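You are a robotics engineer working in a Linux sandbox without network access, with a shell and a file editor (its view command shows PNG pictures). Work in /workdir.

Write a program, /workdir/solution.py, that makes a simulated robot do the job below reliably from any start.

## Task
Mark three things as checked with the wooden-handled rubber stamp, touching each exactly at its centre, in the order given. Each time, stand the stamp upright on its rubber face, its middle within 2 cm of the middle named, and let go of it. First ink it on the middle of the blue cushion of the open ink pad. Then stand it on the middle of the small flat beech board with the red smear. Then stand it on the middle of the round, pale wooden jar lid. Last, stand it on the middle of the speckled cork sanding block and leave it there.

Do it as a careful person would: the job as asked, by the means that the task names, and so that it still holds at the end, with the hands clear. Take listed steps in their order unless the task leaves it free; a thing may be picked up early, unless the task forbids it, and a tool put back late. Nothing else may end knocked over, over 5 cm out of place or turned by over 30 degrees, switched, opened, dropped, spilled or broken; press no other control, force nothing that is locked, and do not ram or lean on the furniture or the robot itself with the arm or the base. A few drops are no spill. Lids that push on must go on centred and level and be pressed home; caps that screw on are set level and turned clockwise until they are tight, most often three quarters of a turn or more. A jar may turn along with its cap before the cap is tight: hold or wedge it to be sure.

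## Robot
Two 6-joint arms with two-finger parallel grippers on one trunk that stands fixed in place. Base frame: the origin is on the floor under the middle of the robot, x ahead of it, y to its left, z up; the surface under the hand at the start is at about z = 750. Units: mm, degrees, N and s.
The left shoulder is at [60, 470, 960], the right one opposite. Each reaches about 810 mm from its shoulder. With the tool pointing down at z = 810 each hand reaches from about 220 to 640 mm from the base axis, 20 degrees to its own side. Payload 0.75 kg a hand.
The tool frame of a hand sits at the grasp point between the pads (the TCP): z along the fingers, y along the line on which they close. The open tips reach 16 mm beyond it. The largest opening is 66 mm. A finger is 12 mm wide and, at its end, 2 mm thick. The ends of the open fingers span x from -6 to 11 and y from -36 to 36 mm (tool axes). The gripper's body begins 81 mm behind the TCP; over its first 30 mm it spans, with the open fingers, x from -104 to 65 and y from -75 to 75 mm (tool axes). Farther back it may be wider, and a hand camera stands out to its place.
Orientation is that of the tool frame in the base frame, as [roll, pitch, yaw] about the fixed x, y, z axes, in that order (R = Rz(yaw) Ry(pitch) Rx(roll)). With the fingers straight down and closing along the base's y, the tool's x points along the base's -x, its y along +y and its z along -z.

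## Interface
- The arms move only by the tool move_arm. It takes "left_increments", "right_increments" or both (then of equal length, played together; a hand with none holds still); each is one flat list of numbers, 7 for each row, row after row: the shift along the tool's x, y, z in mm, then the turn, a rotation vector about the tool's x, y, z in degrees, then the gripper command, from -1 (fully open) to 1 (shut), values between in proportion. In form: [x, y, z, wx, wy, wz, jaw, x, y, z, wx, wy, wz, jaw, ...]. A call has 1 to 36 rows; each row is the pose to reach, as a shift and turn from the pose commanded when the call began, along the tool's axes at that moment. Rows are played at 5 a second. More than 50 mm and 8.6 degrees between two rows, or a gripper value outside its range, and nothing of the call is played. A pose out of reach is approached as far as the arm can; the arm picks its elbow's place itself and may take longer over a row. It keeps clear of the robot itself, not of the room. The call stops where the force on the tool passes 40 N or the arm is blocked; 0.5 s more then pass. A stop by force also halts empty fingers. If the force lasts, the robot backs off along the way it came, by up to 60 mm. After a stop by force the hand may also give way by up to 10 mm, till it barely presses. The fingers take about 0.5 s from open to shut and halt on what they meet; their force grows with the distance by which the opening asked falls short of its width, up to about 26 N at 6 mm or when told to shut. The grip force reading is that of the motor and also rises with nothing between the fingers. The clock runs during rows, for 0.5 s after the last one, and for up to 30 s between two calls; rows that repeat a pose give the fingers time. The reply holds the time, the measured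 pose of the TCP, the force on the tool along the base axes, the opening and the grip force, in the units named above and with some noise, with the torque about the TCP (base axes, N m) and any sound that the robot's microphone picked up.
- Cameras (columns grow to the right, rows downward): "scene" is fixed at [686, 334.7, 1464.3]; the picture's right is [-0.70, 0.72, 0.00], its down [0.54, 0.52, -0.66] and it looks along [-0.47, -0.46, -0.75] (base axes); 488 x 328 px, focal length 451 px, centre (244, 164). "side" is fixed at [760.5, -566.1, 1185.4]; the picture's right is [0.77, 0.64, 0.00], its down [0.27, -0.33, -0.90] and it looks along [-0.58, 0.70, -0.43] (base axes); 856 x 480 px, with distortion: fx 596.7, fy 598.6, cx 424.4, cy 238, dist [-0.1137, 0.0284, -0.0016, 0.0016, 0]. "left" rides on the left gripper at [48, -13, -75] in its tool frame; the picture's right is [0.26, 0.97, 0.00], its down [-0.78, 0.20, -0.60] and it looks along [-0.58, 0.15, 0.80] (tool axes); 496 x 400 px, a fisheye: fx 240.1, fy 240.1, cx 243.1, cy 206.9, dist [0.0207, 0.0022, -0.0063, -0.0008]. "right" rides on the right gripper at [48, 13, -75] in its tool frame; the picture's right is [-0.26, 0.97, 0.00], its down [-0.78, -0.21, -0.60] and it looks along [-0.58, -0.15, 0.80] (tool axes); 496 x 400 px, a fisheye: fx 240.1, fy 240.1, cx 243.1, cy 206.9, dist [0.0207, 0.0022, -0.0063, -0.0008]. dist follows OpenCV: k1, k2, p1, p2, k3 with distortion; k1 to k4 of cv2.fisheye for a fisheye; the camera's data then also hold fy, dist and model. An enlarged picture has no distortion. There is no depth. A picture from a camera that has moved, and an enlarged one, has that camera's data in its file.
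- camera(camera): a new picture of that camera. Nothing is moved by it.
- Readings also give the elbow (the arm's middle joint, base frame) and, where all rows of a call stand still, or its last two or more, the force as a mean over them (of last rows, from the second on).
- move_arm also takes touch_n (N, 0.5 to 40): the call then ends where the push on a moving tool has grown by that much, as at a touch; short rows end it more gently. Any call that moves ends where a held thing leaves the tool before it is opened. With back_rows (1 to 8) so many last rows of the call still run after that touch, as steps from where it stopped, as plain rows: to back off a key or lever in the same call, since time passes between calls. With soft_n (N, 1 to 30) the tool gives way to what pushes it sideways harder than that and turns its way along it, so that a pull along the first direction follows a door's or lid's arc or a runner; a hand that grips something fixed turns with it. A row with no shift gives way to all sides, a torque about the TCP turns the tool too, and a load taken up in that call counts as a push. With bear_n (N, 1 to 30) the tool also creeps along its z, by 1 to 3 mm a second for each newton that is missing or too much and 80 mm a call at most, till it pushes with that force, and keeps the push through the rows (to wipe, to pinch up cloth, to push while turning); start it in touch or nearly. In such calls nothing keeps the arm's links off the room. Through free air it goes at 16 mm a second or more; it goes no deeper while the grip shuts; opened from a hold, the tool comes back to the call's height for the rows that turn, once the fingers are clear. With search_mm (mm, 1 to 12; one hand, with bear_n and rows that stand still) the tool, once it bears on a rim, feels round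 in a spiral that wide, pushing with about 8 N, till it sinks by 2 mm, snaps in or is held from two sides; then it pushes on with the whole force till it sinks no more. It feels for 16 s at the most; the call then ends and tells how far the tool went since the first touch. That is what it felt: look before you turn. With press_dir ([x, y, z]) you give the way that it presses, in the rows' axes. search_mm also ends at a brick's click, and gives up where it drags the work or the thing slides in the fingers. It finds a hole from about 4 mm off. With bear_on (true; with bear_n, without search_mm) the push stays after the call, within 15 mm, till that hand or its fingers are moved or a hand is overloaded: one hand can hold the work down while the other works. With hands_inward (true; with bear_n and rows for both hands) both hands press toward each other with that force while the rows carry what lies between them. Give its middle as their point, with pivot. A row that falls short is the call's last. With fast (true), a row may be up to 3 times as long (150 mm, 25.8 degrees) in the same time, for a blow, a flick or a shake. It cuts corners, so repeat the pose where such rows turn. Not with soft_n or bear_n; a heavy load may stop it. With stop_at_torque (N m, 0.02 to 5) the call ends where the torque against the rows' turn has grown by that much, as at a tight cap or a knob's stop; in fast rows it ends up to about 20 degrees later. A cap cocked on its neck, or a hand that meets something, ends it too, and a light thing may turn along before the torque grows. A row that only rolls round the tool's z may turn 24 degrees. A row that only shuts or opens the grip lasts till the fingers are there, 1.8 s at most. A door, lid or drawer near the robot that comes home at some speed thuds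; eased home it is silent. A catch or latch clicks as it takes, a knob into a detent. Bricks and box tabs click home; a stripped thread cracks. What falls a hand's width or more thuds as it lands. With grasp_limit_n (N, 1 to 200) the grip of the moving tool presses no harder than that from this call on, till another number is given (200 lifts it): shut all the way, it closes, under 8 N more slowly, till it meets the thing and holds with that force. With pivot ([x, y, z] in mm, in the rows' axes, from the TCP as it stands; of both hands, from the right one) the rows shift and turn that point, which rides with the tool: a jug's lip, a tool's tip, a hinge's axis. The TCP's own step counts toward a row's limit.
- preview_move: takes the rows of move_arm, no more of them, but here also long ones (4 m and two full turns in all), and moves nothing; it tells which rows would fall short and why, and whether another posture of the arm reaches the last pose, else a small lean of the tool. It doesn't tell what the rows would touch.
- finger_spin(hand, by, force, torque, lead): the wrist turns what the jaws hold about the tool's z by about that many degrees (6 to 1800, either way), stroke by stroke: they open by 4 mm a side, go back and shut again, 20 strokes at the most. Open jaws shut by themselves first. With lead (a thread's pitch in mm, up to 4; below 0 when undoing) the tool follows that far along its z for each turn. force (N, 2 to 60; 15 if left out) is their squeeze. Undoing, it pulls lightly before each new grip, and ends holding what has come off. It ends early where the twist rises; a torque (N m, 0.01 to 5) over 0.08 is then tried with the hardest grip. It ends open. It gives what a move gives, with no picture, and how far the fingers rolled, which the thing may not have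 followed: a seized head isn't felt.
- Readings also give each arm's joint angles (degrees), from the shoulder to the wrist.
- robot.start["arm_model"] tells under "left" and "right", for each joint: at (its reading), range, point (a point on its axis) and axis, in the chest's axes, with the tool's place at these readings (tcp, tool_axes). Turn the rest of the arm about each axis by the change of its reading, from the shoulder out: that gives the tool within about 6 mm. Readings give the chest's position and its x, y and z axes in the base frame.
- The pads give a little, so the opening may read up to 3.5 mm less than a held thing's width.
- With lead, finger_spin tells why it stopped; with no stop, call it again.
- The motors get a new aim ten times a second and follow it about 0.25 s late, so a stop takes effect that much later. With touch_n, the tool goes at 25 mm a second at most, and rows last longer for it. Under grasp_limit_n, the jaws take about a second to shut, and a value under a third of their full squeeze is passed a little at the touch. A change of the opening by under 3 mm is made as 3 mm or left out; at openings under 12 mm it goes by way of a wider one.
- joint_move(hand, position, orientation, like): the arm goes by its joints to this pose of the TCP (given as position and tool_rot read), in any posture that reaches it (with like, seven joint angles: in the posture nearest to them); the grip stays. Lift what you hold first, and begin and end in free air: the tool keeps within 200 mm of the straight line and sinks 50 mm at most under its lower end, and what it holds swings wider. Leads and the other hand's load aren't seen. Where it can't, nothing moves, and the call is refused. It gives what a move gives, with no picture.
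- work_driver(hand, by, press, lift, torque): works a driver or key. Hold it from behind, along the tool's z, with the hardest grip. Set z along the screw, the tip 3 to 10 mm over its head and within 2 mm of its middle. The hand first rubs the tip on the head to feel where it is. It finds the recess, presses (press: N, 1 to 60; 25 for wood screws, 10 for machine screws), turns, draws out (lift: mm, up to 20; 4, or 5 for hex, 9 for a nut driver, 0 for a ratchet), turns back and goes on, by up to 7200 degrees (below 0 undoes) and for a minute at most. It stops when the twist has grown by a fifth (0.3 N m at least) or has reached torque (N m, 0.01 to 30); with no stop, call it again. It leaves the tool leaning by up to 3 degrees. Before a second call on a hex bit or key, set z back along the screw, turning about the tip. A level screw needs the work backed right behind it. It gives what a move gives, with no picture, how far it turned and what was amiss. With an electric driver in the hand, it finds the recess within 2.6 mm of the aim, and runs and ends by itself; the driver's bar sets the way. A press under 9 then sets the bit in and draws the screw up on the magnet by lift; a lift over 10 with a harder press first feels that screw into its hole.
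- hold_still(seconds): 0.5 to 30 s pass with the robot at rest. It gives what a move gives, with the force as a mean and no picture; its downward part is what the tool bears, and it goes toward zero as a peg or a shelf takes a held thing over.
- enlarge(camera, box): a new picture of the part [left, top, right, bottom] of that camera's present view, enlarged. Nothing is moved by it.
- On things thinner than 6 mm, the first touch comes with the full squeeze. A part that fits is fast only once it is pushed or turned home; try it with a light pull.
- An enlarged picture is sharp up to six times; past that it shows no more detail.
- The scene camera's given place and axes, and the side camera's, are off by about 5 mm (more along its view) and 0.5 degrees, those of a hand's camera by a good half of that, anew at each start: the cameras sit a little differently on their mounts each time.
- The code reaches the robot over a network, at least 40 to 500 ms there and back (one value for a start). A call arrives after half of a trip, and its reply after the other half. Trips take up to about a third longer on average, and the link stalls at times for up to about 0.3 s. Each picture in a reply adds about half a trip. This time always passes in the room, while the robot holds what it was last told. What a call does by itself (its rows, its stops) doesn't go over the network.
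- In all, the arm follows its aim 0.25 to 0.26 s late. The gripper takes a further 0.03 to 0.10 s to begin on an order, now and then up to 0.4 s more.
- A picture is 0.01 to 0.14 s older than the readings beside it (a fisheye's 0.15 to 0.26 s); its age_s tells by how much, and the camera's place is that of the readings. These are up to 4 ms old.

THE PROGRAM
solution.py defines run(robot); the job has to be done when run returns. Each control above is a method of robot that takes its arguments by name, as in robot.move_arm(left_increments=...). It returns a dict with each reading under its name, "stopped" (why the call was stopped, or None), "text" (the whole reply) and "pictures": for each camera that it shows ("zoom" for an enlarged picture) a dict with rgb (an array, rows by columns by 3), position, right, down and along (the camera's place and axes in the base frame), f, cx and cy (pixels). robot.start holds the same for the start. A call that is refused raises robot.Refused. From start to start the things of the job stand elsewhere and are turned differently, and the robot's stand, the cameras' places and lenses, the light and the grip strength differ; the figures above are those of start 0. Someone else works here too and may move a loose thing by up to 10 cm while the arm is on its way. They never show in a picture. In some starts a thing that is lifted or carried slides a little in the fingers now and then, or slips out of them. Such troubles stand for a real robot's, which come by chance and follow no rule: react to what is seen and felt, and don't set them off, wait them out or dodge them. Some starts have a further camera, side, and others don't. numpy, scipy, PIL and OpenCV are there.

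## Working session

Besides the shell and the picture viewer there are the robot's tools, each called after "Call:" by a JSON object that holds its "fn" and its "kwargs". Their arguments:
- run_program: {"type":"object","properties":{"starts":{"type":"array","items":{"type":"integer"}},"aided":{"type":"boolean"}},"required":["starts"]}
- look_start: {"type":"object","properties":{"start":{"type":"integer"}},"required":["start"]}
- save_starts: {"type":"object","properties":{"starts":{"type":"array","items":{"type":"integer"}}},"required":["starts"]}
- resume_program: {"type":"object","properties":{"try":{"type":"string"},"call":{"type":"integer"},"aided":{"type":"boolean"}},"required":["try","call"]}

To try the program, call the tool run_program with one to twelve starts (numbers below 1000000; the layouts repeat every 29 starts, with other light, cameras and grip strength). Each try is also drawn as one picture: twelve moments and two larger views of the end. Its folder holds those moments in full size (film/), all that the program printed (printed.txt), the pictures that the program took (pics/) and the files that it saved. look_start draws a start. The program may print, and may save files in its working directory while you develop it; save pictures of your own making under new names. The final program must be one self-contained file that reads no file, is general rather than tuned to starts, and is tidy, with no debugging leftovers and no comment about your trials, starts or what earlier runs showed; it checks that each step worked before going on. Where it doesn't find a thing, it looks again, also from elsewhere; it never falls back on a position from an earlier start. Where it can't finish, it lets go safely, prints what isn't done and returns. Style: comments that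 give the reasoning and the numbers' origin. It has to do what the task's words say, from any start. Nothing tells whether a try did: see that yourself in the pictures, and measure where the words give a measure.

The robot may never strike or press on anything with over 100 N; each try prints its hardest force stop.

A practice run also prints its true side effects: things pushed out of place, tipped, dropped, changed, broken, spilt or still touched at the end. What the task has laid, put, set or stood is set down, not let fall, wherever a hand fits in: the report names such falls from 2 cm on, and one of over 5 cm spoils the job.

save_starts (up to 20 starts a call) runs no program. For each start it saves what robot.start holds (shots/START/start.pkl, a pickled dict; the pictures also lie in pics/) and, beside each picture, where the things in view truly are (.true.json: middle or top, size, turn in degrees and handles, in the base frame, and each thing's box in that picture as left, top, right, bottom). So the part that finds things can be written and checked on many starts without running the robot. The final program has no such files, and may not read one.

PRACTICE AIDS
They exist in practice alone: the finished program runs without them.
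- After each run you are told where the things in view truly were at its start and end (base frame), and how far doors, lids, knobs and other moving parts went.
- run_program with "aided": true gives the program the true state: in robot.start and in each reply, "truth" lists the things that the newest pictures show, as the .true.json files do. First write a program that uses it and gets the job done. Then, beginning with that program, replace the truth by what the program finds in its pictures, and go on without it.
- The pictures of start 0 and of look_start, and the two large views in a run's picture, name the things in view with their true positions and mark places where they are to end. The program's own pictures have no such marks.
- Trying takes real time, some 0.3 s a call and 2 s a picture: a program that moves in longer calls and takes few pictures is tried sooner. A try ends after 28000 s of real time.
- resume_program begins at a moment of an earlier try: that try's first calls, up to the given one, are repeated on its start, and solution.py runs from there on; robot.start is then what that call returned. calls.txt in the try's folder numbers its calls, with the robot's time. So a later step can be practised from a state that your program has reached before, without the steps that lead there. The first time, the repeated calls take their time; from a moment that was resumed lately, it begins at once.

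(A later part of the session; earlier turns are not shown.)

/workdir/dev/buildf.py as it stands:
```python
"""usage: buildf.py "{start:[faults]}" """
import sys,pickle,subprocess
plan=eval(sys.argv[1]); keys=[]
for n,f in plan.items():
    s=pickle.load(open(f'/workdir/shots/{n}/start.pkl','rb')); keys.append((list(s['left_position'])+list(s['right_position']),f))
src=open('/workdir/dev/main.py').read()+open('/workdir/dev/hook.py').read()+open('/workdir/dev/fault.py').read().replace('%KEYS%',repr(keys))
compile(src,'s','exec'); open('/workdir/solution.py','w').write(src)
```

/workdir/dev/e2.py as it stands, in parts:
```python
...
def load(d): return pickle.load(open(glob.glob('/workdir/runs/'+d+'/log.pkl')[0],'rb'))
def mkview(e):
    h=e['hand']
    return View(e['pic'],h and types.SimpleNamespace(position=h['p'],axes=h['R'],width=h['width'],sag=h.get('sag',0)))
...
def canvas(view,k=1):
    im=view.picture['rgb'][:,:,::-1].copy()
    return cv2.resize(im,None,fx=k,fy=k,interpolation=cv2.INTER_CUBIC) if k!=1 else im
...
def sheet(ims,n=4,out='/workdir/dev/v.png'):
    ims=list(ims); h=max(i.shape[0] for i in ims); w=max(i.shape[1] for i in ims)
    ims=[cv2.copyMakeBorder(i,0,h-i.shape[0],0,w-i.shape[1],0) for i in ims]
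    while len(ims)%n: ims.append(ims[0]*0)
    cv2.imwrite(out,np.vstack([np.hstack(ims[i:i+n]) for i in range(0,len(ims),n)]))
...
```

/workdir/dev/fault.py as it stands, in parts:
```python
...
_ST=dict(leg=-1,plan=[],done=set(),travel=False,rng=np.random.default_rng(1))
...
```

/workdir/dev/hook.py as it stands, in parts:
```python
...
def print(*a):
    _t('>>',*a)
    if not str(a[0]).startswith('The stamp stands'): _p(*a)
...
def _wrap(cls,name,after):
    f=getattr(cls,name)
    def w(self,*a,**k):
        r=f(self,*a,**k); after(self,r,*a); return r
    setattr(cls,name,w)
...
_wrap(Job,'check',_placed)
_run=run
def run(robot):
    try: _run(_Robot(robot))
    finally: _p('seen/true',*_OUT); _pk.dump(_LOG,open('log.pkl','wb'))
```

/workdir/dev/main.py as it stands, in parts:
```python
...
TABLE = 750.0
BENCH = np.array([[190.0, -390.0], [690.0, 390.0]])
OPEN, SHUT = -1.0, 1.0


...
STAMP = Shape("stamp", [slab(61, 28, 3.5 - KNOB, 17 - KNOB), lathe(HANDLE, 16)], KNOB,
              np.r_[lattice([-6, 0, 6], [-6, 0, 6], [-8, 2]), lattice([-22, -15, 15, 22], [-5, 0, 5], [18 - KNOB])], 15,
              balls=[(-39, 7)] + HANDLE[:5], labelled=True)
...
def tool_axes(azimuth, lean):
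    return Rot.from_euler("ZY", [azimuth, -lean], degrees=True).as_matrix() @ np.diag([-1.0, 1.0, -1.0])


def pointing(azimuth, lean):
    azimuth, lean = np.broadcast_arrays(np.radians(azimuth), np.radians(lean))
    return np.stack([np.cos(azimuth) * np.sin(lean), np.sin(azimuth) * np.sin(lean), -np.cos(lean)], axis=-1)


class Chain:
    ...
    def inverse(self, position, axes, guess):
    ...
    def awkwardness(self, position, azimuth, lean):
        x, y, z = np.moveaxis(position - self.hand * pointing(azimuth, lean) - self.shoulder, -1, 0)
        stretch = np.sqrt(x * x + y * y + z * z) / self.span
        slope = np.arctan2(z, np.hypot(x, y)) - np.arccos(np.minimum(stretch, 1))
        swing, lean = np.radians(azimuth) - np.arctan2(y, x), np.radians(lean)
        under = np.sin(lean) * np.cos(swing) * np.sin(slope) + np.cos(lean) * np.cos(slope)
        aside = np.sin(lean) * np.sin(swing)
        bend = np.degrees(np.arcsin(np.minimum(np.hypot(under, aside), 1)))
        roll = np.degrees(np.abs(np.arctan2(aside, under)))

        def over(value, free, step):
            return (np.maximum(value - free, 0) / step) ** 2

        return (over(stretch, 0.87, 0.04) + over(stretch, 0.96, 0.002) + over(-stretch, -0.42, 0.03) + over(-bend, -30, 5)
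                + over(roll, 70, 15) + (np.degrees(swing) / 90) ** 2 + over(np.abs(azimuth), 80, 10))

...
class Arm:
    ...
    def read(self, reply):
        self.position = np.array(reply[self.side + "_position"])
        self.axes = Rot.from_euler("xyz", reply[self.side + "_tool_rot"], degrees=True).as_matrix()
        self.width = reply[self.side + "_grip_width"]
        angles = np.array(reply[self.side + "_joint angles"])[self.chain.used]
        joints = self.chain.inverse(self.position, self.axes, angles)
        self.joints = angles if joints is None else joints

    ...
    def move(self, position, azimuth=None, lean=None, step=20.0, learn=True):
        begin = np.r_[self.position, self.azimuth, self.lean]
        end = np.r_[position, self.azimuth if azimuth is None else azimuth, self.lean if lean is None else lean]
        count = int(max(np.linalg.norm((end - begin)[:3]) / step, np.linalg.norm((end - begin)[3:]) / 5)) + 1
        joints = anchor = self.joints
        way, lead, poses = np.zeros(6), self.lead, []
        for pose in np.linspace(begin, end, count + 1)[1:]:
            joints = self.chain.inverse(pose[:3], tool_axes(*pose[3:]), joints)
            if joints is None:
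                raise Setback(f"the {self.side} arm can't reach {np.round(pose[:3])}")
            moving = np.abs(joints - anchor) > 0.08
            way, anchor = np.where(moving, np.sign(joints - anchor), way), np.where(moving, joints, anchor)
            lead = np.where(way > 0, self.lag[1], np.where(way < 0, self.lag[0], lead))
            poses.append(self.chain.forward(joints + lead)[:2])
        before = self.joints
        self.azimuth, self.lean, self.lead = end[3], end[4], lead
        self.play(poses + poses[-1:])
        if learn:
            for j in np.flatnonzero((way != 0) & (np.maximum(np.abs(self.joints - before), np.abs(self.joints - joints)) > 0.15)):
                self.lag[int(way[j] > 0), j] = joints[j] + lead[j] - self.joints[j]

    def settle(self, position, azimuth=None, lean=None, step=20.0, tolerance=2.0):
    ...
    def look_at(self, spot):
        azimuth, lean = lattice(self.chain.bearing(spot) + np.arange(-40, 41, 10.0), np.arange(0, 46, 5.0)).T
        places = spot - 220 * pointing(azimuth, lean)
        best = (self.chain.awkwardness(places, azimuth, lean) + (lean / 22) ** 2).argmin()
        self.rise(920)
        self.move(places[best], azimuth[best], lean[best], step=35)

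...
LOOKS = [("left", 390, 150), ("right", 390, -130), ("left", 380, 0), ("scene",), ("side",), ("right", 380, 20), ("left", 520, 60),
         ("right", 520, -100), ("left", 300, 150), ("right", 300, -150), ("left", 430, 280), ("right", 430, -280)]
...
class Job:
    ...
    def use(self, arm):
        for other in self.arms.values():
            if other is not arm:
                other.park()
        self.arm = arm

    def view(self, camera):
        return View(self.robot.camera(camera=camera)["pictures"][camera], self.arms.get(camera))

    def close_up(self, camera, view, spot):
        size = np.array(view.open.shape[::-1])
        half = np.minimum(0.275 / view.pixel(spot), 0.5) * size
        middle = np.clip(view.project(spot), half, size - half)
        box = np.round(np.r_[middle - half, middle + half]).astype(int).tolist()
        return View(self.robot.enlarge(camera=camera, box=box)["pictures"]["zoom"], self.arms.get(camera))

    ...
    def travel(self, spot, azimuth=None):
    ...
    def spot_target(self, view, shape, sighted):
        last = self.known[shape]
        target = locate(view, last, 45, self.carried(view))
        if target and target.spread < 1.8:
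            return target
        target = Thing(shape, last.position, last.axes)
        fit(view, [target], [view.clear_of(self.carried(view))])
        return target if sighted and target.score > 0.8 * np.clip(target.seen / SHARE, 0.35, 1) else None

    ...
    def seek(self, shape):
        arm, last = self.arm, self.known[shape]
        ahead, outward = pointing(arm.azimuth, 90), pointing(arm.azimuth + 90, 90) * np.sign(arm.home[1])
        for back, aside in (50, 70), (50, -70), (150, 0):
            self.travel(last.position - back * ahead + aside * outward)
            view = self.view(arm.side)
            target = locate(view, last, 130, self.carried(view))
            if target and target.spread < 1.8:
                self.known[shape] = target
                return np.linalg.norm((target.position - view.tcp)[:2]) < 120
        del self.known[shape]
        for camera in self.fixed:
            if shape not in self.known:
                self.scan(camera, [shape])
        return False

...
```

Call:
{"fn": "run_program", "kwargs": {"starts": [32,63,30], "aided": true}}

```text
start 32: the program ran to its end; ended at 72 s after 38 calls; force stops 0; side effects: stamp tipped; stamp is still touched; picture: runs/016_start32/film.png
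truly, at the start (base frame, mm): rubber stamp middle [321.0, 40.0, 789.0], turned -90.0 degrees; ink pad top [326.0, 233.0, 764.0], turned -177.0 degrees; beech base board middle [480.0, 0.0, 756.0], turned -9.0 degrees; lid middle [480.0, -110.0, 763.0], turned -90.0 degrees; sanding block middle [339.0, -56.0, 765.0], turned -169.0 degrees; ink pad middle [328.0, 197.0, 758.0], turned -177.0 degrees; large brass pulley middle [510.0, 190.0, 756.0], turned -82.0 degrees; long steel bolt middle [482.0, 260.0, 753.0], turned 50.0 degrees; sponge middle [370.0, -350.0, 766.0]; large brass pulley middle [555.0, 130.0, 756.0], turned -104.0 degrees; windmill sails middle [679.0, 180.0, 959.0], turned to -0.0 degrees (shut 0.0, open 360.0); green five-hole strip middle [605.0, 80.0, 750.0], turned -102.0 degrees; kitchen scale tare button middle [624.0, -125.0, 769.0], slid to -0.0 (shut 0.0, open 2.0); wooden sorting tray middle [400.0, 430.0, 763.0], turned -90.0 degrees; long steel bolt middle [338.0, 455.0, 757.0], turned -70.0 degrees; spray bottle trigger middle [740.0, -233.0, 975.0], turned to -0.0 degrees (shut 0.0, open 20.0)
truly, at the end (base frame, mm): rubber stamp middle [364.0, 22.0, 827.0], turned -92.0 degrees; ink pad top [326.0, 233.0, 764.0], turned -177.0 degrees; beech base board middle [480.0, 0.0, 756.0], turned -9.0 degrees; lid middle [480.0, -110.0, 763.0], turned -90.0 degrees; sanding block middle [339.0, -56.0, 765.0], turned -169.0 degrees; ink pad middle [328.0, 197.0, 758.0], turned -177.0 degrees; large brass pulley middle [510.0, 190.0, 756.0], turned -82.0 degrees; large brass pulley middle [555.0, 130.0, 756.0], turned -104.0 degrees; sponge middle [370.0, -350.0, 766.0]; green five-hole strip middle [605.0, 80.0, 750.0], turned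 -102.0 degrees; long steel bolt middle [482.0, 260.0, 753.0], turned 50.0 degrees; cleaning cloth middle [403.0, -504.0, 751.0], its own corners [[304.0, -411.0, 751.0], [308.0, -598.0, 751.0], [496.0, -595.0, 751.0], [492.0, -408.0, 751.0]], 100% lying open; kitchen scale tare button middle [624.0, -125.0, 769.0], slid to -0.0 (shut 0.0, open 2.0); oil dish middle [590.0, -400.0, 773.0], turned -90.0 degrees; windmill sails middle [679.0, 180.0, 959.0], turned to -0.0 degrees (shut 0.0, open 360.0); kitchen scale middle [710.0, -70.0, 759.0], turned -90.0 degrees
truly, parts that move: windmill sails turns from 0 (shut) to 360 (open) degrees: -0 at the start, -0 to -0 on the way, -0 at the end; kitchen scale tare button slides from 0 (shut) to 2 (open) mm: -0 at the start, -0 to -0 on the way, -0 at the end; spray bottle trigger turns from 0 (shut) to 20 (open) degrees: -0 at the start, -0 to -0 on the way, -0 at the end; winding key turns from 0 (shut) to 360 (open) degrees: 0 at the start, 0 to 0 on the way, 0 at the end
leant from 0.0 w 28.8 tilt 40 knob [-2.2 -1.3  4.4]
limit 2.6 None w 29.2 tilt 39 knob [-1.8 -2.1  4. ]
wait 2.6 None w 29.2 tilt 39 knob [-1.8 -2.1  4. ]
bob 2.7 None w 29.2 tilt 38 knob [-1.5 -2.   4.3]
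firm 22.5 None w 28.8 tilt 38 knob [-1.8 -2.   3.9]
seen/true

start 63: the program ran to its end; ended at 64 s after 40 calls; force stops 0; side effects: stamp is still touched; picture: runs/016_start63/film.png
truly, at the start (base frame, mm): rubber stamp middle [406.0, 72.0, 789.0], turned -90.0 degrees; ink pad top [454.0, 196.0, 764.0], turned 104.0 degrees; beech base board middle [494.0, 39.0, 756.0], turned 98.0 degrees; lid middle [530.0, -110.0, 763.0], turned -90.0 degrees; sanding block middle [383.0, -135.0, 765.0], turned -100.0 degrees; ink pad middle [419.0, 187.0, 758.0], turned 104.0 degrees; sponge middle [420.0, -350.0, 766.0]; long steel bolt middle [532.0, 260.0, 753.0], turned 50.0 degrees; large brass pulley middle [560.0, 190.0, 756.0], turned -82.0 degrees; wooden sorting tray middle [450.0, 430.0, 763.0], turned -90.0 degrees; windmill sails middle [729.0, 180.0, 959.0], turned to -0.0 degrees (shut 0.0, open 360.0); large brass pulley middle [605.0, 130.0, 756.0], turned -104.0 degrees; kitchen scale tare button middle [674.0, -125.0, 769.0], slid to -0.0 (shut 0.0, open 2.0); green five-hole strip middle [474.0, 519.0, 754.0], turned -82.0 degrees; green five-hole strip middle [655.0, 80.0, 750.0], turned -102.0 degrees
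truly, at the end (base frame, mm): rubber stamp middle [277.0, 315.0, 909.0], turned 55.0 degrees; ink pad top [454.0, 196.0, 764.0], turned 104.0 degrees; beech base board middle [494.0, 39.0, 756.0], turned 98.0 degrees; lid middle [530.0, -110.0, 763.0], turned -90.0 degrees; sanding block middle [383.0, -135.0, 765.0], turned -100.0 degrees; sponge middle [420.0, -350.0, 766.0]; ink pad middle [419.0, 187.0, 758.0], turned 104.0 degrees; wooden sorting tray middle [450.0, 430.0, 763.0], turned -90.0 degrees; cleaning cloth middle [453.0, -504.0, 751.0], its own corners [[354.0, -410.0, 751.0], [358.0, -598.0, 751.0], [546.0, -595.0, 751.0], [542.0, -407.0, 751.0]], 100% lying open; square brass nut middle [392.0, 545.0, 755.0], turned -80.0 degrees; long steel bolt middle [532.0, 260.0, 753.0], turned 50.0 degrees; large brass pulley middle [560.0, 190.0, 756.0], turned -82.0 degrees; oil dish middle [640.0, -400.0, 773.0], turned -90.0 degrees; pick-up magnet middle [600.0, 490.0, 764.0], turned -90.0 degrees; large brass pulley middle [605.0, 130.0, 756.0], turned -104.0 degrees; green triangular bracket middle [505.0, 618.0, 756.0], turned -55.0 degrees
truly, parts that move: windmill sails turns from 0 (shut) to 360 (open) degrees: -0 at the start, -0 to -0 on the way, -0 at the end; kitchen scale tare button slides from 0 (shut) to 2 (open) mm: -0 at the start, -0 to -0 on the way, -0 at the end; winding key turns from 0 (shut) to 360 (open) degrees: 0 at the start, 0 to 0 on the way, 0 at the end
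leant from 5.0 w 25.7 tilt 93 knob [ -6.8 -11.8 -13.6]
limit 1.6 None w 26.1 tilt 20 knob [ -8.4 -11.1 -14.8]
wait 1.2 None w 26.1 tilt 20 knob [ -8.4 -11.1 -14.8]
bob 1.0 None w 26.1 tilt 20 knob [ -7.6 -10.9 -15.4]
firm 29.2 None w 25.0 tilt 20 knob [ -8.6 -11.2 -15.6]
seen/true

start 30: the program ran to its end; ended at 61 s after 38 calls; force stops 0; side effects: stamp tipped; stamp is still touched; picture: runs/016_start30/film.png
truly, at the start (base frame, mm): rubber stamp middle [347.0, 12.0, 789.0], turned -90.0 degrees; ink pad top [377.0, 172.0, 764.0], turned -92.0 degrees; beech base board middle [485.0, 35.0, 756.0], turned 22.0 degrees; lid middle [530.0, -110.0, 763.0], turned -90.0 degrees; sanding block middle [381.0, -99.0, 765.0], turned -145.0 degrees; sponge middle [420.0, -350.0, 766.0]; ink pad middle [413.0, 171.0, 758.0], turned -92.0 degrees; large brass pulley middle [560.0, 190.0, 756.0], turned -82.0 degrees; long steel bolt middle [532.0, 260.0, 753.0], turned 50.0 degrees; kitchen scale tare button middle [674.0, -125.0, 769.0], slid to -0.0 (shut 0.0, open 2.0); large brass pulley middle [605.0, 130.0, 756.0], turned -104.0 degrees; cleaning cloth middle [453.0, -504.0, 751.0], its own corners [[354.0, -411.0, 751.0], [358.0, -598.0, 751.0], [546.0, -595.0, 751.0], [542.0, -408.0, 751.0]], 100% lying open; oil dish middle [640.0, -400.0, 773.0], turned -90.0 degrees; windmill sails middle [729.0, 180.0, 959.0], turned to -0.0 degrees (shut 0.0, open 360.0); wooden sorting tray middle [450.0, 430.0, 763.0], turned -90.0 degrees; spray bottle trigger middle [790.0, -234.0, 975.0], turned to -0.0 degrees (shut 0.0, open 20.0)
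truly, at the end (base frame, mm): rubber stamp middle [291.0, 125.0, 1292.0], turned 29.0 degrees; ink pad top [377.0, 172.0, 764.0], turned -92.0 degrees; beech base board middle [485.0, 35.0, 756.0], turned 22.0 degrees; lid middle [530.0, -110.0, 763.0], turned -90.0 degrees; sanding block middle [381.0, -99.0, 765.0], turned -145.0 degrees; sponge middle [420.0, -350.0, 766.0]; cleaning cloth middle [453.0, -504.0, 751.0], its own corners [[354.0, -411.0, 751.0], [358.0, -598.0, 751.0], [546.0, -595.0, 751.0], [542.0, -408.0, 751.0]], 100% lying open; oil dish middle [640.0, -400.0, 773.0], turned -90.0 degrees
truly, parts that move: kitchen scale tare button slides from 0 (shut) to 2 (open) mm: -0 at the start, -0 to -0 on the way, -0 at the end; windmill sails turns from 0 (shut) to 360 (open) degrees: -0 at the start, -0 to -0 on the way, -0 at the end; spray bottle trigger turns from 0 (shut) to 20 (open) degrees: -0 at the start, -0 to -0 on the way, -0 at the end; winding key turns from 0 (shut) to 360 (open) degrees: 0 at the start, 0 to 0 on the way, 0 at the end
leant from 10.0 w 26.9 tilt 166 knob [10.4  4.9 -3.9]
limit 3.2 None w 27.5 tilt 166 knob [10.7  5.  -4.4]
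wait 3.1 None w 27.5 tilt 165 knob [10.7  5.  -4.4]
bob 2.7 None w 27.5 tilt 164 knob [10.9  3.8 -4.7]
firm 28.7 None w 26.9 tilt 164 knob [10.6  4.6 -4.4]
seen/true
```

```bash
cd /workdir; tail -12 runs/016_start30/trace.txt | cut -c1-200; tail -14 runs/016_start30/calls.txt | cut -c1-330; tail -9 runs/016_start63/trace.txt | cut -c1-200
```

```text
26s     locate stamp [350.7   8.3 811. ] yaw 90 score 0.78 seen 1.00 spread 0.6 cam [ 0.5 -1.9 -1.5] err [ 3.7 -3.7  0. ]
30s   settle [351.   8. 809.] [ 0.4 -1.6  0.4]
30s VIEW 10 pick/spot_stamp ('left', array([351.6,   6.1, 809. ]), -53, 10, 65.9)
30s     locate stamp [349.1   8.8 811.1] yaw 90 score 0.79 seen 1.00 spread 0.5 cam [ 0.9 -1.9 -3. ] err [ 2.1 -3.2  0.1]
32s   grip 1.0 26.9
34s   settle [352.   6. 834.] [ 0.8 -0.1  0.4]
46s   settle [393.   6. 845.] [-82.8 112.4 415.5]
46s >> leant from 10.0 w 26.9 tilt 166 knob [10.4  4.9 -3.9]
48s >> limit 3.2 None w 27.5 tilt 166 knob [10.7  5.  -4.4]
55s >> wait 3.1 None w 27.5 tilt 165 knob [10.7  5.  -4.4]
59s >> bob 2.7 None w 27.5 tilt 164 knob [10.9  3.8 -4.7]
61s >> firm 28.7 None w 26.9 tilt 164 knob [10.6  4.6 -4.4]
25 34.2 s move_arm
26 36.9 s move_arm
27 38.0 s move_arm
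28 38.9 s move_arm
29 45.6 s move_arm
30 45.7 s camera
31 48.4 s move_arm
32 48.5 s camera
33 55.2 s move_arm
34 55.4 s camera
35 59.3 s move_arm
36 59.4 s camera
37 61.1 s move_arm
38 61.3 s camera
29s     locate stamp [399.8  64.8 811. ] yaw -90 score 0.85 seen 1.00 spread 0.5 cam [ 2.2 -1.7  1.1] err [-6.2 -7.2 -0. ]
31s   grip 1.0 25.7
36s   settle [401.  63. 830.] [0.8 0.2 0.4]
47s   settle [442.  63. 841.] [-181.7  255.3   66. ]
47s >> leant from 5.0 w 25.7 tilt 93 knob [ -6.8 -11.8 -13.6]
50s >> limit 1.6 None w 26.1 tilt 20 knob [ -8.4 -11.1 -14.8]
57s >> wait 1.2 None w 26.1 tilt 20 knob [ -8.4 -11.1 -14.8]
61s >> bob 1.0 None w 26.1 tilt 20 knob [ -7.6 -10.9 -15.4]
63s >> firm 29.2 None w 25.0 tilt 20 knob [ -8.6 -11.2 -15.6]
```

```bash
cd /workdir; python3 - <<'E'
import pickle,sys; sys.path.insert(0,'dev')
from main import *
np.set_printoptions(precision=1,suppress=True)
s=pickle.load(open('shots/30/start.pkl','rb')); c=Chain(s,'left')
j=c.inverse(np.array([352,6,834.]),tool_axes(-53,10),c.at)
for p in np.linspace([352,6,834,-53,10],[393,6,845,-53,75],14):
    j=c.inverse(p[:3],tool_axes(*p[3:]),j); print(p,j,c.awkwardness(p[:3],p[3],p[4]).round(1))
E
```

```text
[352.   6. 834. -53.  10.] [58.1 40.1 73.5 -1.1 56.4  5.6] 0.0
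[355.2   6.  834.8 -53.   15. ] [58.  37.5 79.  -1.7 48.6  5.9] 0.0
[358.3   6.  835.7 -53.   20. ] [57.8 35.3 84.  -2.5 40.8  6.4] 0.0
[361.5   6.  836.5 -53.   25. ] [57.7 33.5 88.7 -3.6 33.   7.3] 0.0
[364.6   6.  837.4 -53.   30. ] [57.5 32.1 93.  -5.3 25.2  8.7] 0.8
[367.8   6.  838.2 -53.   35. ] [57.3 31.1 96.9 -8.3 17.4 11.5] 5.9
[370.9   6.  839.1 -53.   40. ] [ 57.1  30.5 100.4 -16.    9.6  18.9] 15.8
[374.1   6.  839.9 -53.   45. ] [ 56.9  30.3 103.5 -64.8   3.   67.5] 28.5
[377.2   6.  840.8 -53.   50. ] [  56.6   30.6  106.2 -157.5    7.2  159.9] 54.2
[380.4   6.  841.6 -53.   55. ] [  56.3   31.3  108.5 -169.3   14.9  171.6] 53.2
[383.5   6.  842.5 -53.   60. ] [  56.    32.5  110.3 -173.2   22.8  175.2] 49.6
[386.7   6.  843.3 -53.   65. ] [  55.7   34.   111.6 -175.2   30.6  176.9] 49.1
[389.8   6.  844.2 -53.   70. ] [  55.4   35.9  112.4 -176.4   38.3  177.9] 50.3
[393.   6. 845. -53.  75.] [  55.    38.2  112.7 -177.3   45.9  178.6] 51.1
```

```bash
cd /workdir; python3 - <<'E'
import re
p='dev/main.py'; s=open(p).read()
def rep(a,b):
    global s
    assert s.count(a)==1,(a,s.count(a)); s=s.replace(a,b)
rep("""BENCH = np.array([[190.0, -390.0], [690.0, 390.0]])
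""","""BENCH = np.array([[190.0, -390.0], [690.0, 390.0]])
TRUNK_FRONT, TRUNK_TOP = 165.0, 830.0
""")
rep("""        roll = np.degrees(np.abs(np.arctan2(aside, under)))
""","""        roll = np.degrees(np.abs(np.arctan2(aside, under)))
""")
rep("""        swing, lean = np.radians(azimuth) - np.arctan2(y, x), np.radians(lean)
""","""        heel = position - 111 * pointing(azimuth, lean) - 65 * pointing(azimuth, lean + 90)
        swing, lean = np.radians(azimuth) - np.arctan2(y, x), np.radians(lean)
""")
rep("""
        def over(value, free, step):""","""        into_trunk = np.minimum(TRUNK_FRONT - heel[..., 0] + 75 * np.abs(np.sin(np.radians(azimuth))), TRUNK_TOP - heel[..., 2])

        def over(value, free, step):""")
rep("""+ over(np.abs(azimuth), 80, 10))""","""+ over(np.abs(azimuth), 80, 10) + over(into_trunk, -25, 3))""")
rep("""            joints = self.chain.inverse(pose[:3], tool_axes(*pose[3:]), joints)
            if joints is None:
""","""            last, joints = joints, self.chain.inverse(pose[:3], tool_axes(*pose[3:]), joints)
            if joints is None or np.abs(joints - last).max() > 30:
""")
rep("""                self.lag[int(way[j] > 0), j] = joints[j] + lead[j] - self.joints[j]
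""","""                self.lag[int(way[j] > 0), j] = np.clip(joints[j] + lead[j] - self.joints[j], -3, 3)
""")
rep("""        for back, aside in (50, 70), (50, -70), (150, 0):
            self.travel(last.position - back * ahead + aside * outward)
""","""        nearest = min(thing.position[0] for thing in [self.source, *self.known.values()])
        for back, aside in (50, 70), (50, -70), (150, 0):
            spot = last.position - back * ahead + aside * outward
            self.travel(np.r_[max(spot[0], nearest), spot[1:]])
""")
rep("""            if target and target.spread < 1.8:
                self.known[shape] = target
                return np.linalg.norm((target.position - view.tcp)[:2]) < 120
""","""            if target and target.spread < 4:
                self.known[shape] = target
                return target.spread < 1.8 and np.linalg.norm((target.position - view.tcp)[:2]) < 120
""")
open(p,'w').write(s)
p='dev/hook.py'; s=open(p).read()
rep("""_run=run
""","""_LAG=np.zeros(6)
def _lag(s,*a): np.maximum(_LAG,np.abs(s.lag).max(axis=0),out=_LAG)
_wrap(Arm,'move',_lag)
_run=run
""")
rep("""_p('seen/true',*_OUT)""","""_p('seen/true',*_OUT,'lag',_LAG)""")
open(p,'w').write(s)
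E
cat > dev/exp2.py <<'E'

_js2=Job.stamp
_jf=Job.find
class _End(Exception): pass
def _find(self,shapes):
    t=_T.get('rubber stamp')
    if _ST['done'] and STAMP not in self.known:
        print('after drop',t['centre'],t['handles'],'tilt',t.get('tilt'),'yaw',t['yaw'])
        if t.get('tilt',0)>5:
            if t['centre'][2]>700:
                for side,x,y in LOOKS[:2]:
                    self.use(self.arms[side]); self.arm.look_at(np.r_[x,y,TABLE]); v=self.view(side); self.close_up(side,v,np.array(t['handles'][0]))
            raise _End
    _jf(self,shapes)
Job.find=_find
_run3=run
def run(robot):
    try: _run3(robot)
    except _End: pass
E
python3 dev/buildf.py "{n:[('drop',k,[.3,.5,.7,.15][(k+n)%4],0.0,0) for k in range((n%3),4)] for n in (0,2,5,7,8,9)}"; cat dev/exp2.py >> solution.py
```

```text
(no output)
```

Call:
{"fn": "run_program", "kwargs": {"starts": [0,2,5,7,8,9], "aided": true}}

```text
start 0: the program ran to its end; ended at 52 s after 42 calls; force stops 0; side effects: stamp tipped; stamp was dropped, not set down; picture: runs/017_start0/film.png
truly, at the start (base frame, mm): rubber stamp middle [396.0, -32.0, 789.0], turned -90.0 degrees; ink pad top [390.0, 80.0, 764.0], turned 82.0 degrees; beech base board middle [511.0, 16.0, 756.0], turned -138.0 degrees; lid middle [480.0, -110.0, 763.0], turned -90.0 degrees; sanding block middle [315.0, -116.0, 765.0], turned -66.0 degrees; ink pad middle [354.0, 85.0, 758.0], turned 82.0 degrees; sponge middle [370.0, -350.0, 766.0]; kitchen scale tare button middle [624.0, -125.0, 769.0], slid to -0.0 (shut 0.0, open 2.0); large brass pulley middle [510.0, 190.0, 756.0], turned -82.0 degrees; large brass pulley middle [555.0, 130.0, 756.0], turned -104.0 degrees; long steel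 bolt middle [482.0, 260.0, 753.0], turned 50.0 degrees; windmill sails middle [679.0, 180.0, 959.0], turned to -0.0 degrees (shut 0.0, open 360.0); spray bottle trigger middle [740.0, -233.0, 975.0], turned to -0.0 degrees (shut 0.0, open 20.0); green five-hole strip middle [605.0, 80.0, 750.0], turned -102.0 degrees; oil dish middle [590.0, -400.0, 773.0], turned -90.0 degrees; spray bottle middle [740.0, -270.0, 885.0], turned -90.0 degrees
truly, at the end (base frame, mm): rubber stamp middle [350.0, -57.0, 766.0], turned -54.0 degrees; ink pad top [390.0, 86.0, 764.0], turned 86.0 degrees; beech base board middle [511.0, 16.0, 756.0], turned -138.0 degrees; lid middle [480.0, -110.0, 763.0], turned -90.0 degrees; sanding block middle [306.0, -120.0, 765.0], turned -58.0 degrees; long steel bolt middle [338.0, 455.0, 757.0], turned -70.0 degrees; wooden sorting tray middle [400.0, 430.0, 763.0], turned -90.0 degrees; green five-hole strip middle [424.0, 519.0, 754.0], turned -82.0 degrees; sponge middle [370.0, -350.0, 766.0]; ink pad middle [354.0, 89.0, 758.0], turned 86.0 degrees; kitchen scale tare button middle [624.0, -125.0, 769.0], slid to -0.0 (shut 0.0, open 2.0); red five-hole strip middle [452.0, 520.0, 754.0], turned -96.0 degrees; long steel bolt middle [482.0, 260.0, 753.0], turned 50.0 degrees; pick-up magnet middle [550.0, 490.0, 764.0], turned -90.0 degrees; large brass pulley middle [510.0, 190.0, 756.0], turned -82.0 degrees; spray bottle trigger middle [740.0, -233.0, 975.0], turned to -0.0 degrees (shut 0.0, open 20.0)
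truly, parts that move: kitchen scale tare button slides from 0 (shut) to 2 (open) mm: -0 at the start, -0 to -0 on the way, -0 at the end; windmill sails turns from 0 (shut) to 360 (open) degrees: -0 at the start, -0 to -0 on the way, -0 at the end; spray bottle trigger turns from 0 (shut) to 20 (open) degrees: -0 at the start, -0 to -0 on the way, -0 at the end; winding key turns from 0 (shut) to 360 (open) degrees: 0 at the start, 0 to 0 on the way, 0 at the end
FAULT ('drop', 0, 0.3, 0.0, 0)
TRUTH MOVED ink pad [390.  80. 764.] [390.  86. 764.]
TRUTH MOVED sanding block [ 315. -116.  765.] [ 306. -120.  765.]
Trying again: injected drop.
after drop [350.0, -57.0, 766.0] [[332.0, -69.0, 766.0]] tilt 89 yaw -54.0
seen/true lag [0.4 2.  1.  0.7 0.7 0.8]

start 2: the program ran to its end; ended at 138 s after 86 calls; force stops 0; side effects: stamp tipped; picture: runs/017_start2/film.png
truly, at the start (base frame, mm): rubber stamp middle [417.0, 9.0, 789.0], turned -90.0 degrees; ink pad top [353.0, 203.0, 764.0], turned -94.0 degrees; beech base board middle [526.0, 5.0, 756.0], turned -168.0 degrees; lid middle [530.0, -110.0, 763.0], turned -90.0 degrees; sanding block middle [372.0, -136.0, 765.0], turned 3.0 degrees; ink pad middle [389.0, 201.0, 758.0], turned -94.0 degrees; long steel bolt middle [532.0, 260.0, 753.0], turned 50.0 degrees; sponge middle [420.0, -350.0, 766.0]; large brass pulley middle [560.0, 190.0, 756.0], turned -82.0 degrees; large brass pulley middle [605.0, 130.0, 756.0], turned -104.0 degrees; wooden sorting tray middle [450.0, 430.0, 763.0], turned -90.0 degrees; windmill sails middle [729.0, 180.0, 959.0], turned to -0.0 degrees (shut 0.0, open 360.0); long steel bolt middle [388.0, 455.0, 757.0], turned -70.0 degrees; green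 five-hole strip middle [655.0, 80.0, 750.0], turned -102.0 degrees; kitchen scale tare button middle [674.0, -125.0, 769.0], slid to -0.0 (shut 0.0, open 2.0); cleaning cloth middle [453.0, -504.0, 751.0], its own corners [[354.0, -411.0, 751.0], [358.0, -598.0, 751.0], [546.0, -595.0, 751.0], [542.0, -408.0, 751.0]], 100% lying open
truly, at the end (base frame, mm): rubber stamp middle [552.0, -64.0, 783.0], turned -167.0 degrees; ink pad top [353.0, 203.0, 764.0], turned -94.0 degrees; beech base board middle [526.0, 5.0, 756.0], turned -168.0 degrees; lid middle [530.0, -112.0, 763.0], turned -90.0 degrees; sanding block middle [372.0, -136.0, 765.0], turned 3.0 degrees; long steel bolt middle [388.0, 455.0, 757.0], turned -70.0 degrees; wooden sorting tray middle [450.0, 430.0, 763.0], turned -90.0 degrees; ink pad middle [389.0, 201.0, 758.0], turned -94.0 degrees; sponge middle [420.0, -350.0, 766.0]; green five-hole strip middle [474.0, 519.0, 754.0], turned -82.0 degrees; red five-hole strip middle [502.0, 520.0, 754.0], turned -96.0 degrees; long steel bolt middle [532.0, 260.0, 753.0], turned 50.0 degrees; kitchen scale tare button middle [674.0, -125.0, 769.0], slid to -0.0 (shut 0.0, open 2.0); pick-up magnet middle [600.0, 490.0, 764.0], turned -90.0 degrees; large brass pulley middle [560.0, 190.0, 756.0], turned -82.0 degrees; green triangular bracket middle [505.0, 618.0, 756.0], turned -55.0 degrees
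truly, parts that move: windmill sails turns from 0 (shut) to 360 (open) degrees: -0 at the start, -0 to -0 on the way, -0 at the end; kitchen scale tare button slides from 0 (shut) to 2 (open) mm: -0 at the start, -0 to -0 on the way, -0 at the end; winding key turns from 0 (shut) to 360 (open) degrees: 0 at the start, 0 to 0 on the way, 0 at the end; spray bottle trigger turns from 0 (shut) to 20 (open) degrees: -0 at the start, -0 to -0 on the way, -0 at the end
FAULT ('drop', 2, 0.3, 0.0, 0)
Trying again: injected drop.
after drop [552.0, -64.0, 783.0] [[556.0, -81.0, 795.0]] tilt 56 yaw -167.0
seen/true 3/4 4/6 lag [0.6 2.4 1.2 0.8 0.9 0.8]

start 5: the program ran to its end; ended at 237 s after 147 calls; force stops 0; side effects: none; picture: runs/017_start5/film.png
truly, at the start (base frame, mm): rubber stamp middle [406.0, 72.0, 789.0], turned -90.0 degrees; ink pad top [454.0, 195.0, 764.0], turned 104.0 degrees; beech base board middle [494.0, 39.0, 756.0], turned 98.0 degrees; lid middle [530.0, -110.0, 763.0], turned -90.0 degrees; sanding block middle [383.0, -135.0, 765.0], turned -100.0 degrees; ink pad middle [419.0, 187.0, 758.0], turned 104.0 degrees; sponge middle [420.0, -350.0, 766.0]; long steel bolt middle [532.0, 260.0, 753.0], turned 50.0 degrees; large brass pulley middle [560.0, 190.0, 756.0], turned -82.0 degrees; large brass pulley middle [605.0, 130.0, 756.0], turned -104.0 degrees; wooden sorting tray middle [450.0, 430.0, 763.0], turned -90.0 degrees; windmill sails middle [729.0, 180.0, 959.0], turned to -0.0 degrees (shut 0.0, open 360.0); kitchen scale tare button middle [674.0, -125.0, 769.0], slid to -0.0 (shut 0.0, open 2.0); green five-hole strip middle [655.0, 80.0, 750.0], turned -102.0 degrees
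truly, at the end (base frame, mm): rubber stamp middle [387.0, -139.0, 819.0], turned -106.0 degrees; ink pad top [454.0, 195.0, 764.0], turned 104.0 degrees; beech base board middle [494.0, 39.0, 756.0], turned 98.0 degrees; lid middle [530.0, -111.0, 763.0], turned -90.0 degrees; sanding block middle [383.0, -135.0, 765.0], turned -100.0 degrees; sponge middle [420.0, -350.0, 766.0]; wooden sorting tray middle [450.0, 430.0, 763.0], turned -90.0 degrees; cleaning cloth middle [453.0, -504.0, 751.0], its own corners [[354.0, -411.0, 751.0], [358.0, -598.0, 751.0], [546.0, -595.0, 751.0], [542.0, -408.0, 751.0]], 100% lying open; ink pad middle [419.0, 187.0, 758.0], turned 104.0 degrees; long steel bolt middle [532.0, 260.0, 753.0], turned 50.0 degrees; oil dish middle [640.0, -400.0, 773.0], turned -90.0 degrees; large brass pulley middle [560.0, 190.0, 756.0], turned -82.0 degrees; windmill sails middle [729.0, 180.0, 959.0], turned to -0.0 degrees (shut 0.0, open 360.0); large brass pulley middle [605.0, 130.0, 756.0], turned -104.0 degrees
truly, parts that move: windmill sails turns from 0 (shut) to 360 (open) degrees: -0 at the start, -0 to -0 on the way, -0 at the end; kitchen scale tare button slides from 0 (shut) to 2 (open) mm: -0 at the start, -0 to -0 on the way, -0 at the end; winding key turns from 0 (shut) to 360 (open) degrees: 0 at the start, 0 to 0 on the way, 0 at the end; brake lever turns from 0 (shut) to 30 (open) degrees: -0 at the start, -0 to -0 on the way, -0 at the end; spray bottle trigger turns from 0 (shut) to 20 (open) degrees: -0 at the start, -0 to -0 on the way, -0 at the end
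FAULT ('drop', 2, 0.15, 0.0, 0)
Trying again: injected drop.
FAULT ('drop', 3, 0.3, 0.0, 0)
Trying again: injected drop.
seen/true 1/2 8/4 2/0 5/6 lag [0.4 2.4 1.3 1.6 1.1 1.5]

start 7: the program ran to its end; ended at 74 s after 64 calls; force stops 0; side effects: stamp tipped; picture: runs/017_start7/film.png
truly, at the start (base frame, mm): rubber stamp middle [332.0, -15.0, 789.0], turned -90.0 degrees; ink pad top [321.0, 152.0, 764.0], turned 86.0 degrees; beech base board middle [425.0, 25.0, 756.0], turned -103.0 degrees; lid middle [430.0, -110.0, 763.0], turned -90.0 degrees; sanding block middle [280.0, -153.0, 765.0], turned 145.0 degrees; ink pad middle [285.0, 155.0, 758.0], turned 86.0 degrees; large brass pulley middle [460.0, 190.0, 756.0], turned -82.0 degrees; long steel bolt middle [432.0, 260.0, 753.0], turned 50.0 degrees; sponge middle [320.0, -350.0, 766.0]; spray bottle trigger middle [690.0, -233.0, 975.0], turned to -0.0 degrees (shut 0.0, open 20.0); large brass pulley middle [505.0, 130.0, 756.0], turned -104.0 degrees; windmill sails middle [629.0, 180.0, 959.0], turned to -0.0 degrees (shut 0.0, open 360.0); kitchen scale tare button middle [574.0, -125.0, 769.0], slid to -0.0 (shut 0.0, open 2.0); oil dish middle [540.0, -400.0, 773.0], turned -90.0 degrees; green five-hole strip middle [555.0, 80.0, 750.0], turned -102.0 degrees; spray bottle middle [690.0, -270.0, 885.0], turned -90.0 degrees
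truly, at the end (base frame, mm): rubber stamp middle [407.0, 108.0, 766.0], turned -100.0 degrees; ink pad top [321.0, 152.0, 764.0], turned 86.0 degrees; beech base board middle [425.0, 25.0, 756.0], turned -103.0 degrees; lid middle [430.0, -110.0, 763.0], turned -90.0 degrees; sanding block middle [280.0, -153.0, 765.0], turned 145.0 degrees; wooden sorting tray middle [350.0, 430.0, 763.0], turned -90.0 degrees; kitchen scale tare button middle [574.0, -125.0, 769.0], slid to -0.0 (shut 0.0, open 2.0); green five-hole strip middle [374.0, 519.0, 754.0], turned -82.0 degrees; red five-hole strip middle [402.0, 520.0, 754.0], turned -96.0 degrees; long steel bolt middle [432.0, 260.0, 753.0], turned 50.0 degrees; sponge middle [320.0, -350.0, 766.0]; pick-up magnet middle [500.0, 490.0, 764.0], turned -90.0 degrees; spray bottle trigger middle [690.0, -233.0, 975.0], turned to -0.0 degrees (shut 0.0, open 20.0); large brass pulley middle [460.0, 190.0, 756.0], turned -82.0 degrees; ink pad middle [285.0, 155.0, 758.0], turned 86.0 degrees; green five-hole strip middle [555.0, 80.0, 750.0], turned -102.0 degrees
truly, parts that move: spray bottle trigger turns from 0 (shut) to 20 (open) degrees: -0 at the start, -0 to -0 on the way, -0 at the end; windmill sails turns from 0 (shut) to 360 (open) degrees: -0 at the start, -0 to -0 on the way, -0 at the end; kitchen scale tare button slides from 0 (shut) to 2 (open) mm: -0 at the start, -0 to -0 on the way, -0 at the end; winding key turns from 0 (shut) to 360 (open) degrees: 0 at the start, 0 to 0 on the way, 0 at the end; brake lever turns from 0 (shut) to 30 (open) degrees: -0 at the start, -0 to -0 on the way, -0 at the end
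FAULT ('drop', 1, 0.3, 0.0, 0)
Trying again: injected drop.
after drop [407.0, 108.0, 766.0] [[428.0, 105.0, 766.0]] tilt 89 yaw -100.0
seen/true 3/2 lag [0.3 2.3 0.8 0.8 0.9 0.7]

start 8: the program ran to its end; ended at 173 s after 148 calls; force stops 0; side effects: none; picture: runs/017_start8/film.png
truly, at the start (base frame, mm): rubber stamp middle [359.0, -115.0, 789.0], turned -90.0 degrees; ink pad top [360.0, 111.0, 764.0], turned -43.0 degrees; beech base board middle [474.0, -14.0, 756.0], turned -177.0 degrees; lid middle [480.0, -160.0, 763.0], turned -90.0 degrees; sanding block middle [328.0, -229.0, 765.0], turned -118.0 degrees; sponge middle [370.0, -400.0, 766.0]; ink pad middle [384.0, 138.0, 758.0], turned -43.0 degrees; kitchen scale tare button middle [624.0, -175.0, 769.0], slid to -0.0 (shut 0.0, open 2.0); spray bottle trigger middle [740.0, -283.0, 975.0], turned to -0.0 degrees (shut 0.0, open 20.0); oil dish middle [590.0, -450.0, 773.0], turned -90.0 degrees; large brass pulley middle [510.0, 140.0, 756.0], turned -82.0 degrees; long steel bolt middle [482.0, 210.0, 753.0], turned 50.0 degrees; cleaning cloth middle [403.0, -554.0, 751.0], its own corners [[304.0, -461.0, 751.0], [308.0, -648.0, 751.0], [496.0, -645.0, 751.0], [492.0, -458.0, 751.0]], 100% lying open; large brass pulley middle [555.0, 80.0, 756.0], turned -104.0 degrees; windmill sails middle [679.0, 130.0, 959.0], turned to -0.0 degrees (shut 0.0, open 360.0); green five-hole strip middle [605.0, 30.0, 750.0], turned -102.0 degrees
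truly, at the end (base frame, mm): rubber stamp middle [327.0, -233.0, 819.0], turned 33.0 degrees; ink pad top [360.0, 111.0, 764.0], turned -43.0 degrees; beech base board middle [474.0, -14.0, 756.0], turned -177.0 degrees; lid middle [480.0, -160.0, 763.0], turned -90.0 degrees; sanding block middle [328.0, -229.0, 765.0], turned -118.0 degrees; sponge middle [370.0, -400.0, 766.0]; wooden sorting tray middle [400.0, 380.0, 763.0], turned -90.0 degrees; cleaning cloth middle [403.0, -554.0, 751.0], its own corners [[304.0, -461.0, 751.0], [308.0, -648.0, 751.0], [496.0, -645.0, 751.0], [492.0, -458.0, 751.0]], 100% lying open; long steel bolt middle [482.0, 210.0, 753.0], turned 50.0 degrees; oil dish middle [590.0, -450.0, 773.0], turned -90.0 degrees; ink pad middle [384.0, 138.0, 758.0], turned -43.0 degrees; large brass pulley middle [510.0, 140.0, 756.0], turned -82.0 degrees; spray bottle trigger middle [740.0, -283.0, 975.0], turned to -0.0 degrees (shut 0.0, open 20.0); kitchen scale tare button middle [624.0, -175.0, 769.0], slid to -0.0 (shut 0.0, open 2.0); windmill sails middle [679.0, 130.0, 959.0], turned to -0.0 degrees (shut 0.0, open 360.0); spray bottle middle [740.0, -320.0, 885.0], turned -90.0 degrees
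truly, parts that move: kitchen scale tare button slides from 0 (shut) to 2 (open) mm: -0 at the start, -0 to -0 on the way, -0 at the end; spray bottle trigger turns from 0 (shut) to 20 (open) degrees: -0 at the start, -0 to -0 on the way, -0 at the end; windmill sails turns from 0 (shut) to 360 (open) degrees: -0 at the start, -0 to -0 on the way, -0 at the end; brake lever turns from 0 (shut) to 30 (open) degrees: -0 at the start, -0 to -0 on the way, -0 at the end; winding key turns from 0 (shut) to 360 (open) degrees: 0 at the start, 0 to 0 on the way, 0 at the end; hoist lead screw turns from 0 (shut) to 360 (open) degrees: -0 at the start, -0 to -0 on the way, -0 at the end; hoist drive shaft turns from 0 (shut) to 360 (open) degrees: -0 at the start, -0 to -0 on the way, -0 at the end
FAULT ('drop', 2, 0.7, 0.0, 0)
Trying again: injected drop.
FAULT ('drop', 3, 0.15, 0.0, 0)
Trying again: injected drop.
seen/true 5/7 4/5 8/11 4/4 lag [0.5 2.4 1.4 1.4 1.  1.3]

start 9: the program ran to its end; ended at 56 s after 36 calls; force stops 0; side effects: stamp tipped; picture: runs/017_start9/film.png
truly, at the start (base frame, mm): rubber stamp middle [321.0, 13.0, 789.0], turned -90.0 degrees; ink pad top [373.0, 209.0, 764.0], turned 116.0 degrees; beech base board middle [437.0, 40.0, 756.0], turned -92.0 degrees; lid middle [480.0, -110.0, 763.0], turned -90.0 degrees; sanding block middle [358.0, -116.0, 765.0], turned 70.0 degrees; ink pad middle [341.0, 193.0, 758.0], turned 116.0 degrees; sponge middle [370.0, -350.0, 766.0]; long steel bolt middle [482.0, 260.0, 753.0], turned 50.0 degrees; large brass pulley middle [510.0, 190.0, 756.0], turned -82.0 degrees; large brass pulley middle [555.0, 130.0, 756.0], turned -104.0 degrees; windmill sails middle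 [679.0, 180.0, 959.0], turned to -0.0 degrees (shut 0.0, open 360.0); kitchen scale tare button middle [624.0, -125.0, 769.0], slid to -0.0 (shut 0.0, open 2.0); wooden sorting tray middle [400.0, 430.0, 763.0], turned -90.0 degrees; green five-hole strip middle [605.0, 80.0, 750.0], turned -102.0 degrees; long steel bolt middle [338.0, 455.0, 757.0], turned -70.0 degrees; spray bottle trigger middle [740.0, -233.0, 975.0], turned to -0.0 degrees (shut 0.0, open 20.0)
truly, at the end (base frame, mm): rubber stamp middle [351.0, 43.0, 772.0], turned 97.0 degrees; ink pad top [373.0, 209.0, 764.0], turned 116.0 degrees; beech base board middle [437.0, 40.0, 756.0], turned -92.0 degrees; lid middle [480.0, -110.0, 763.0], turned -90.0 degrees; sanding block middle [358.0, -116.0, 765.0], turned 70.0 degrees; long steel bolt middle [338.0, 455.0, 757.0], turned -70.0 degrees; wooden sorting tray middle [400.0, 430.0, 763.0], turned -90.0 degrees; green five-hole strip middle [424.0, 519.0, 754.0], turned -82.0 degrees; sponge middle [370.0, -350.0, 766.0]; red five-hole strip middle [452.0, 520.0, 754.0], turned -96.0 degrees; ink pad middle [341.0, 193.0, 758.0], turned 116.0 degrees; kitchen scale tare button middle [624.0, -125.0, 769.0], slid to -0.0 (shut 0.0, open 2.0); long steel bolt middle [482.0, 260.0, 753.0], turned 50.0 degrees; pick-up magnet middle [550.0, 490.0, 764.0], turned -90.0 degrees; large brass pulley middle [510.0, 190.0, 756.0], turned -82.0 degrees; spray bottle trigger middle [740.0, -233.0, 975.0], turned to -0.0 degrees (shut 0.0, open 20.0)
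truly, parts that move: windmill sails turns from 0 (shut) to 360 (open) degrees: -0 at the start, -0 to -0 on the way, -0 at the end; kitchen scale tare button slides from 0 (shut) to 2 (open) mm: -0 at the start, -0 to -0 on the way, -0 at the end; spray bottle trigger turns from 0 (shut) to 20 (open) degrees: -0 at the start, -0 to -0 on the way, -0 at the end; winding key turns from 0 (shut) to 360 (open) degrees: 0 at the start, 0 to 0 on the way, 0 at the end
FAULT ('drop', 0, 0.5, 0.0, 0)
Trying again: injected drop.
after drop [351.0, 43.0, 772.0] [[353.0, 22.0, 766.0]] tilt 108 yaw 97.0
seen/true lag [0.5 1.9 1.4 0.6 0.7 1.1]
```

```bash
cd /workdir; cat > dev/t41.py <<'E'
from e2 import *
ims=[]
for d in ('017_start0','017_start2','017_start7','017_start9'):
    L=load(d)
    for e in (L[-3],L[-1]):
        v=mkview(e); im=canvas(v); ims.append(cv2.resize(im,(400,int(400*im.shape[0]/im.shape[1]))))
sheet(ims,4)
E
cd dev; python3 t41.py
```

```text
(no output)
```

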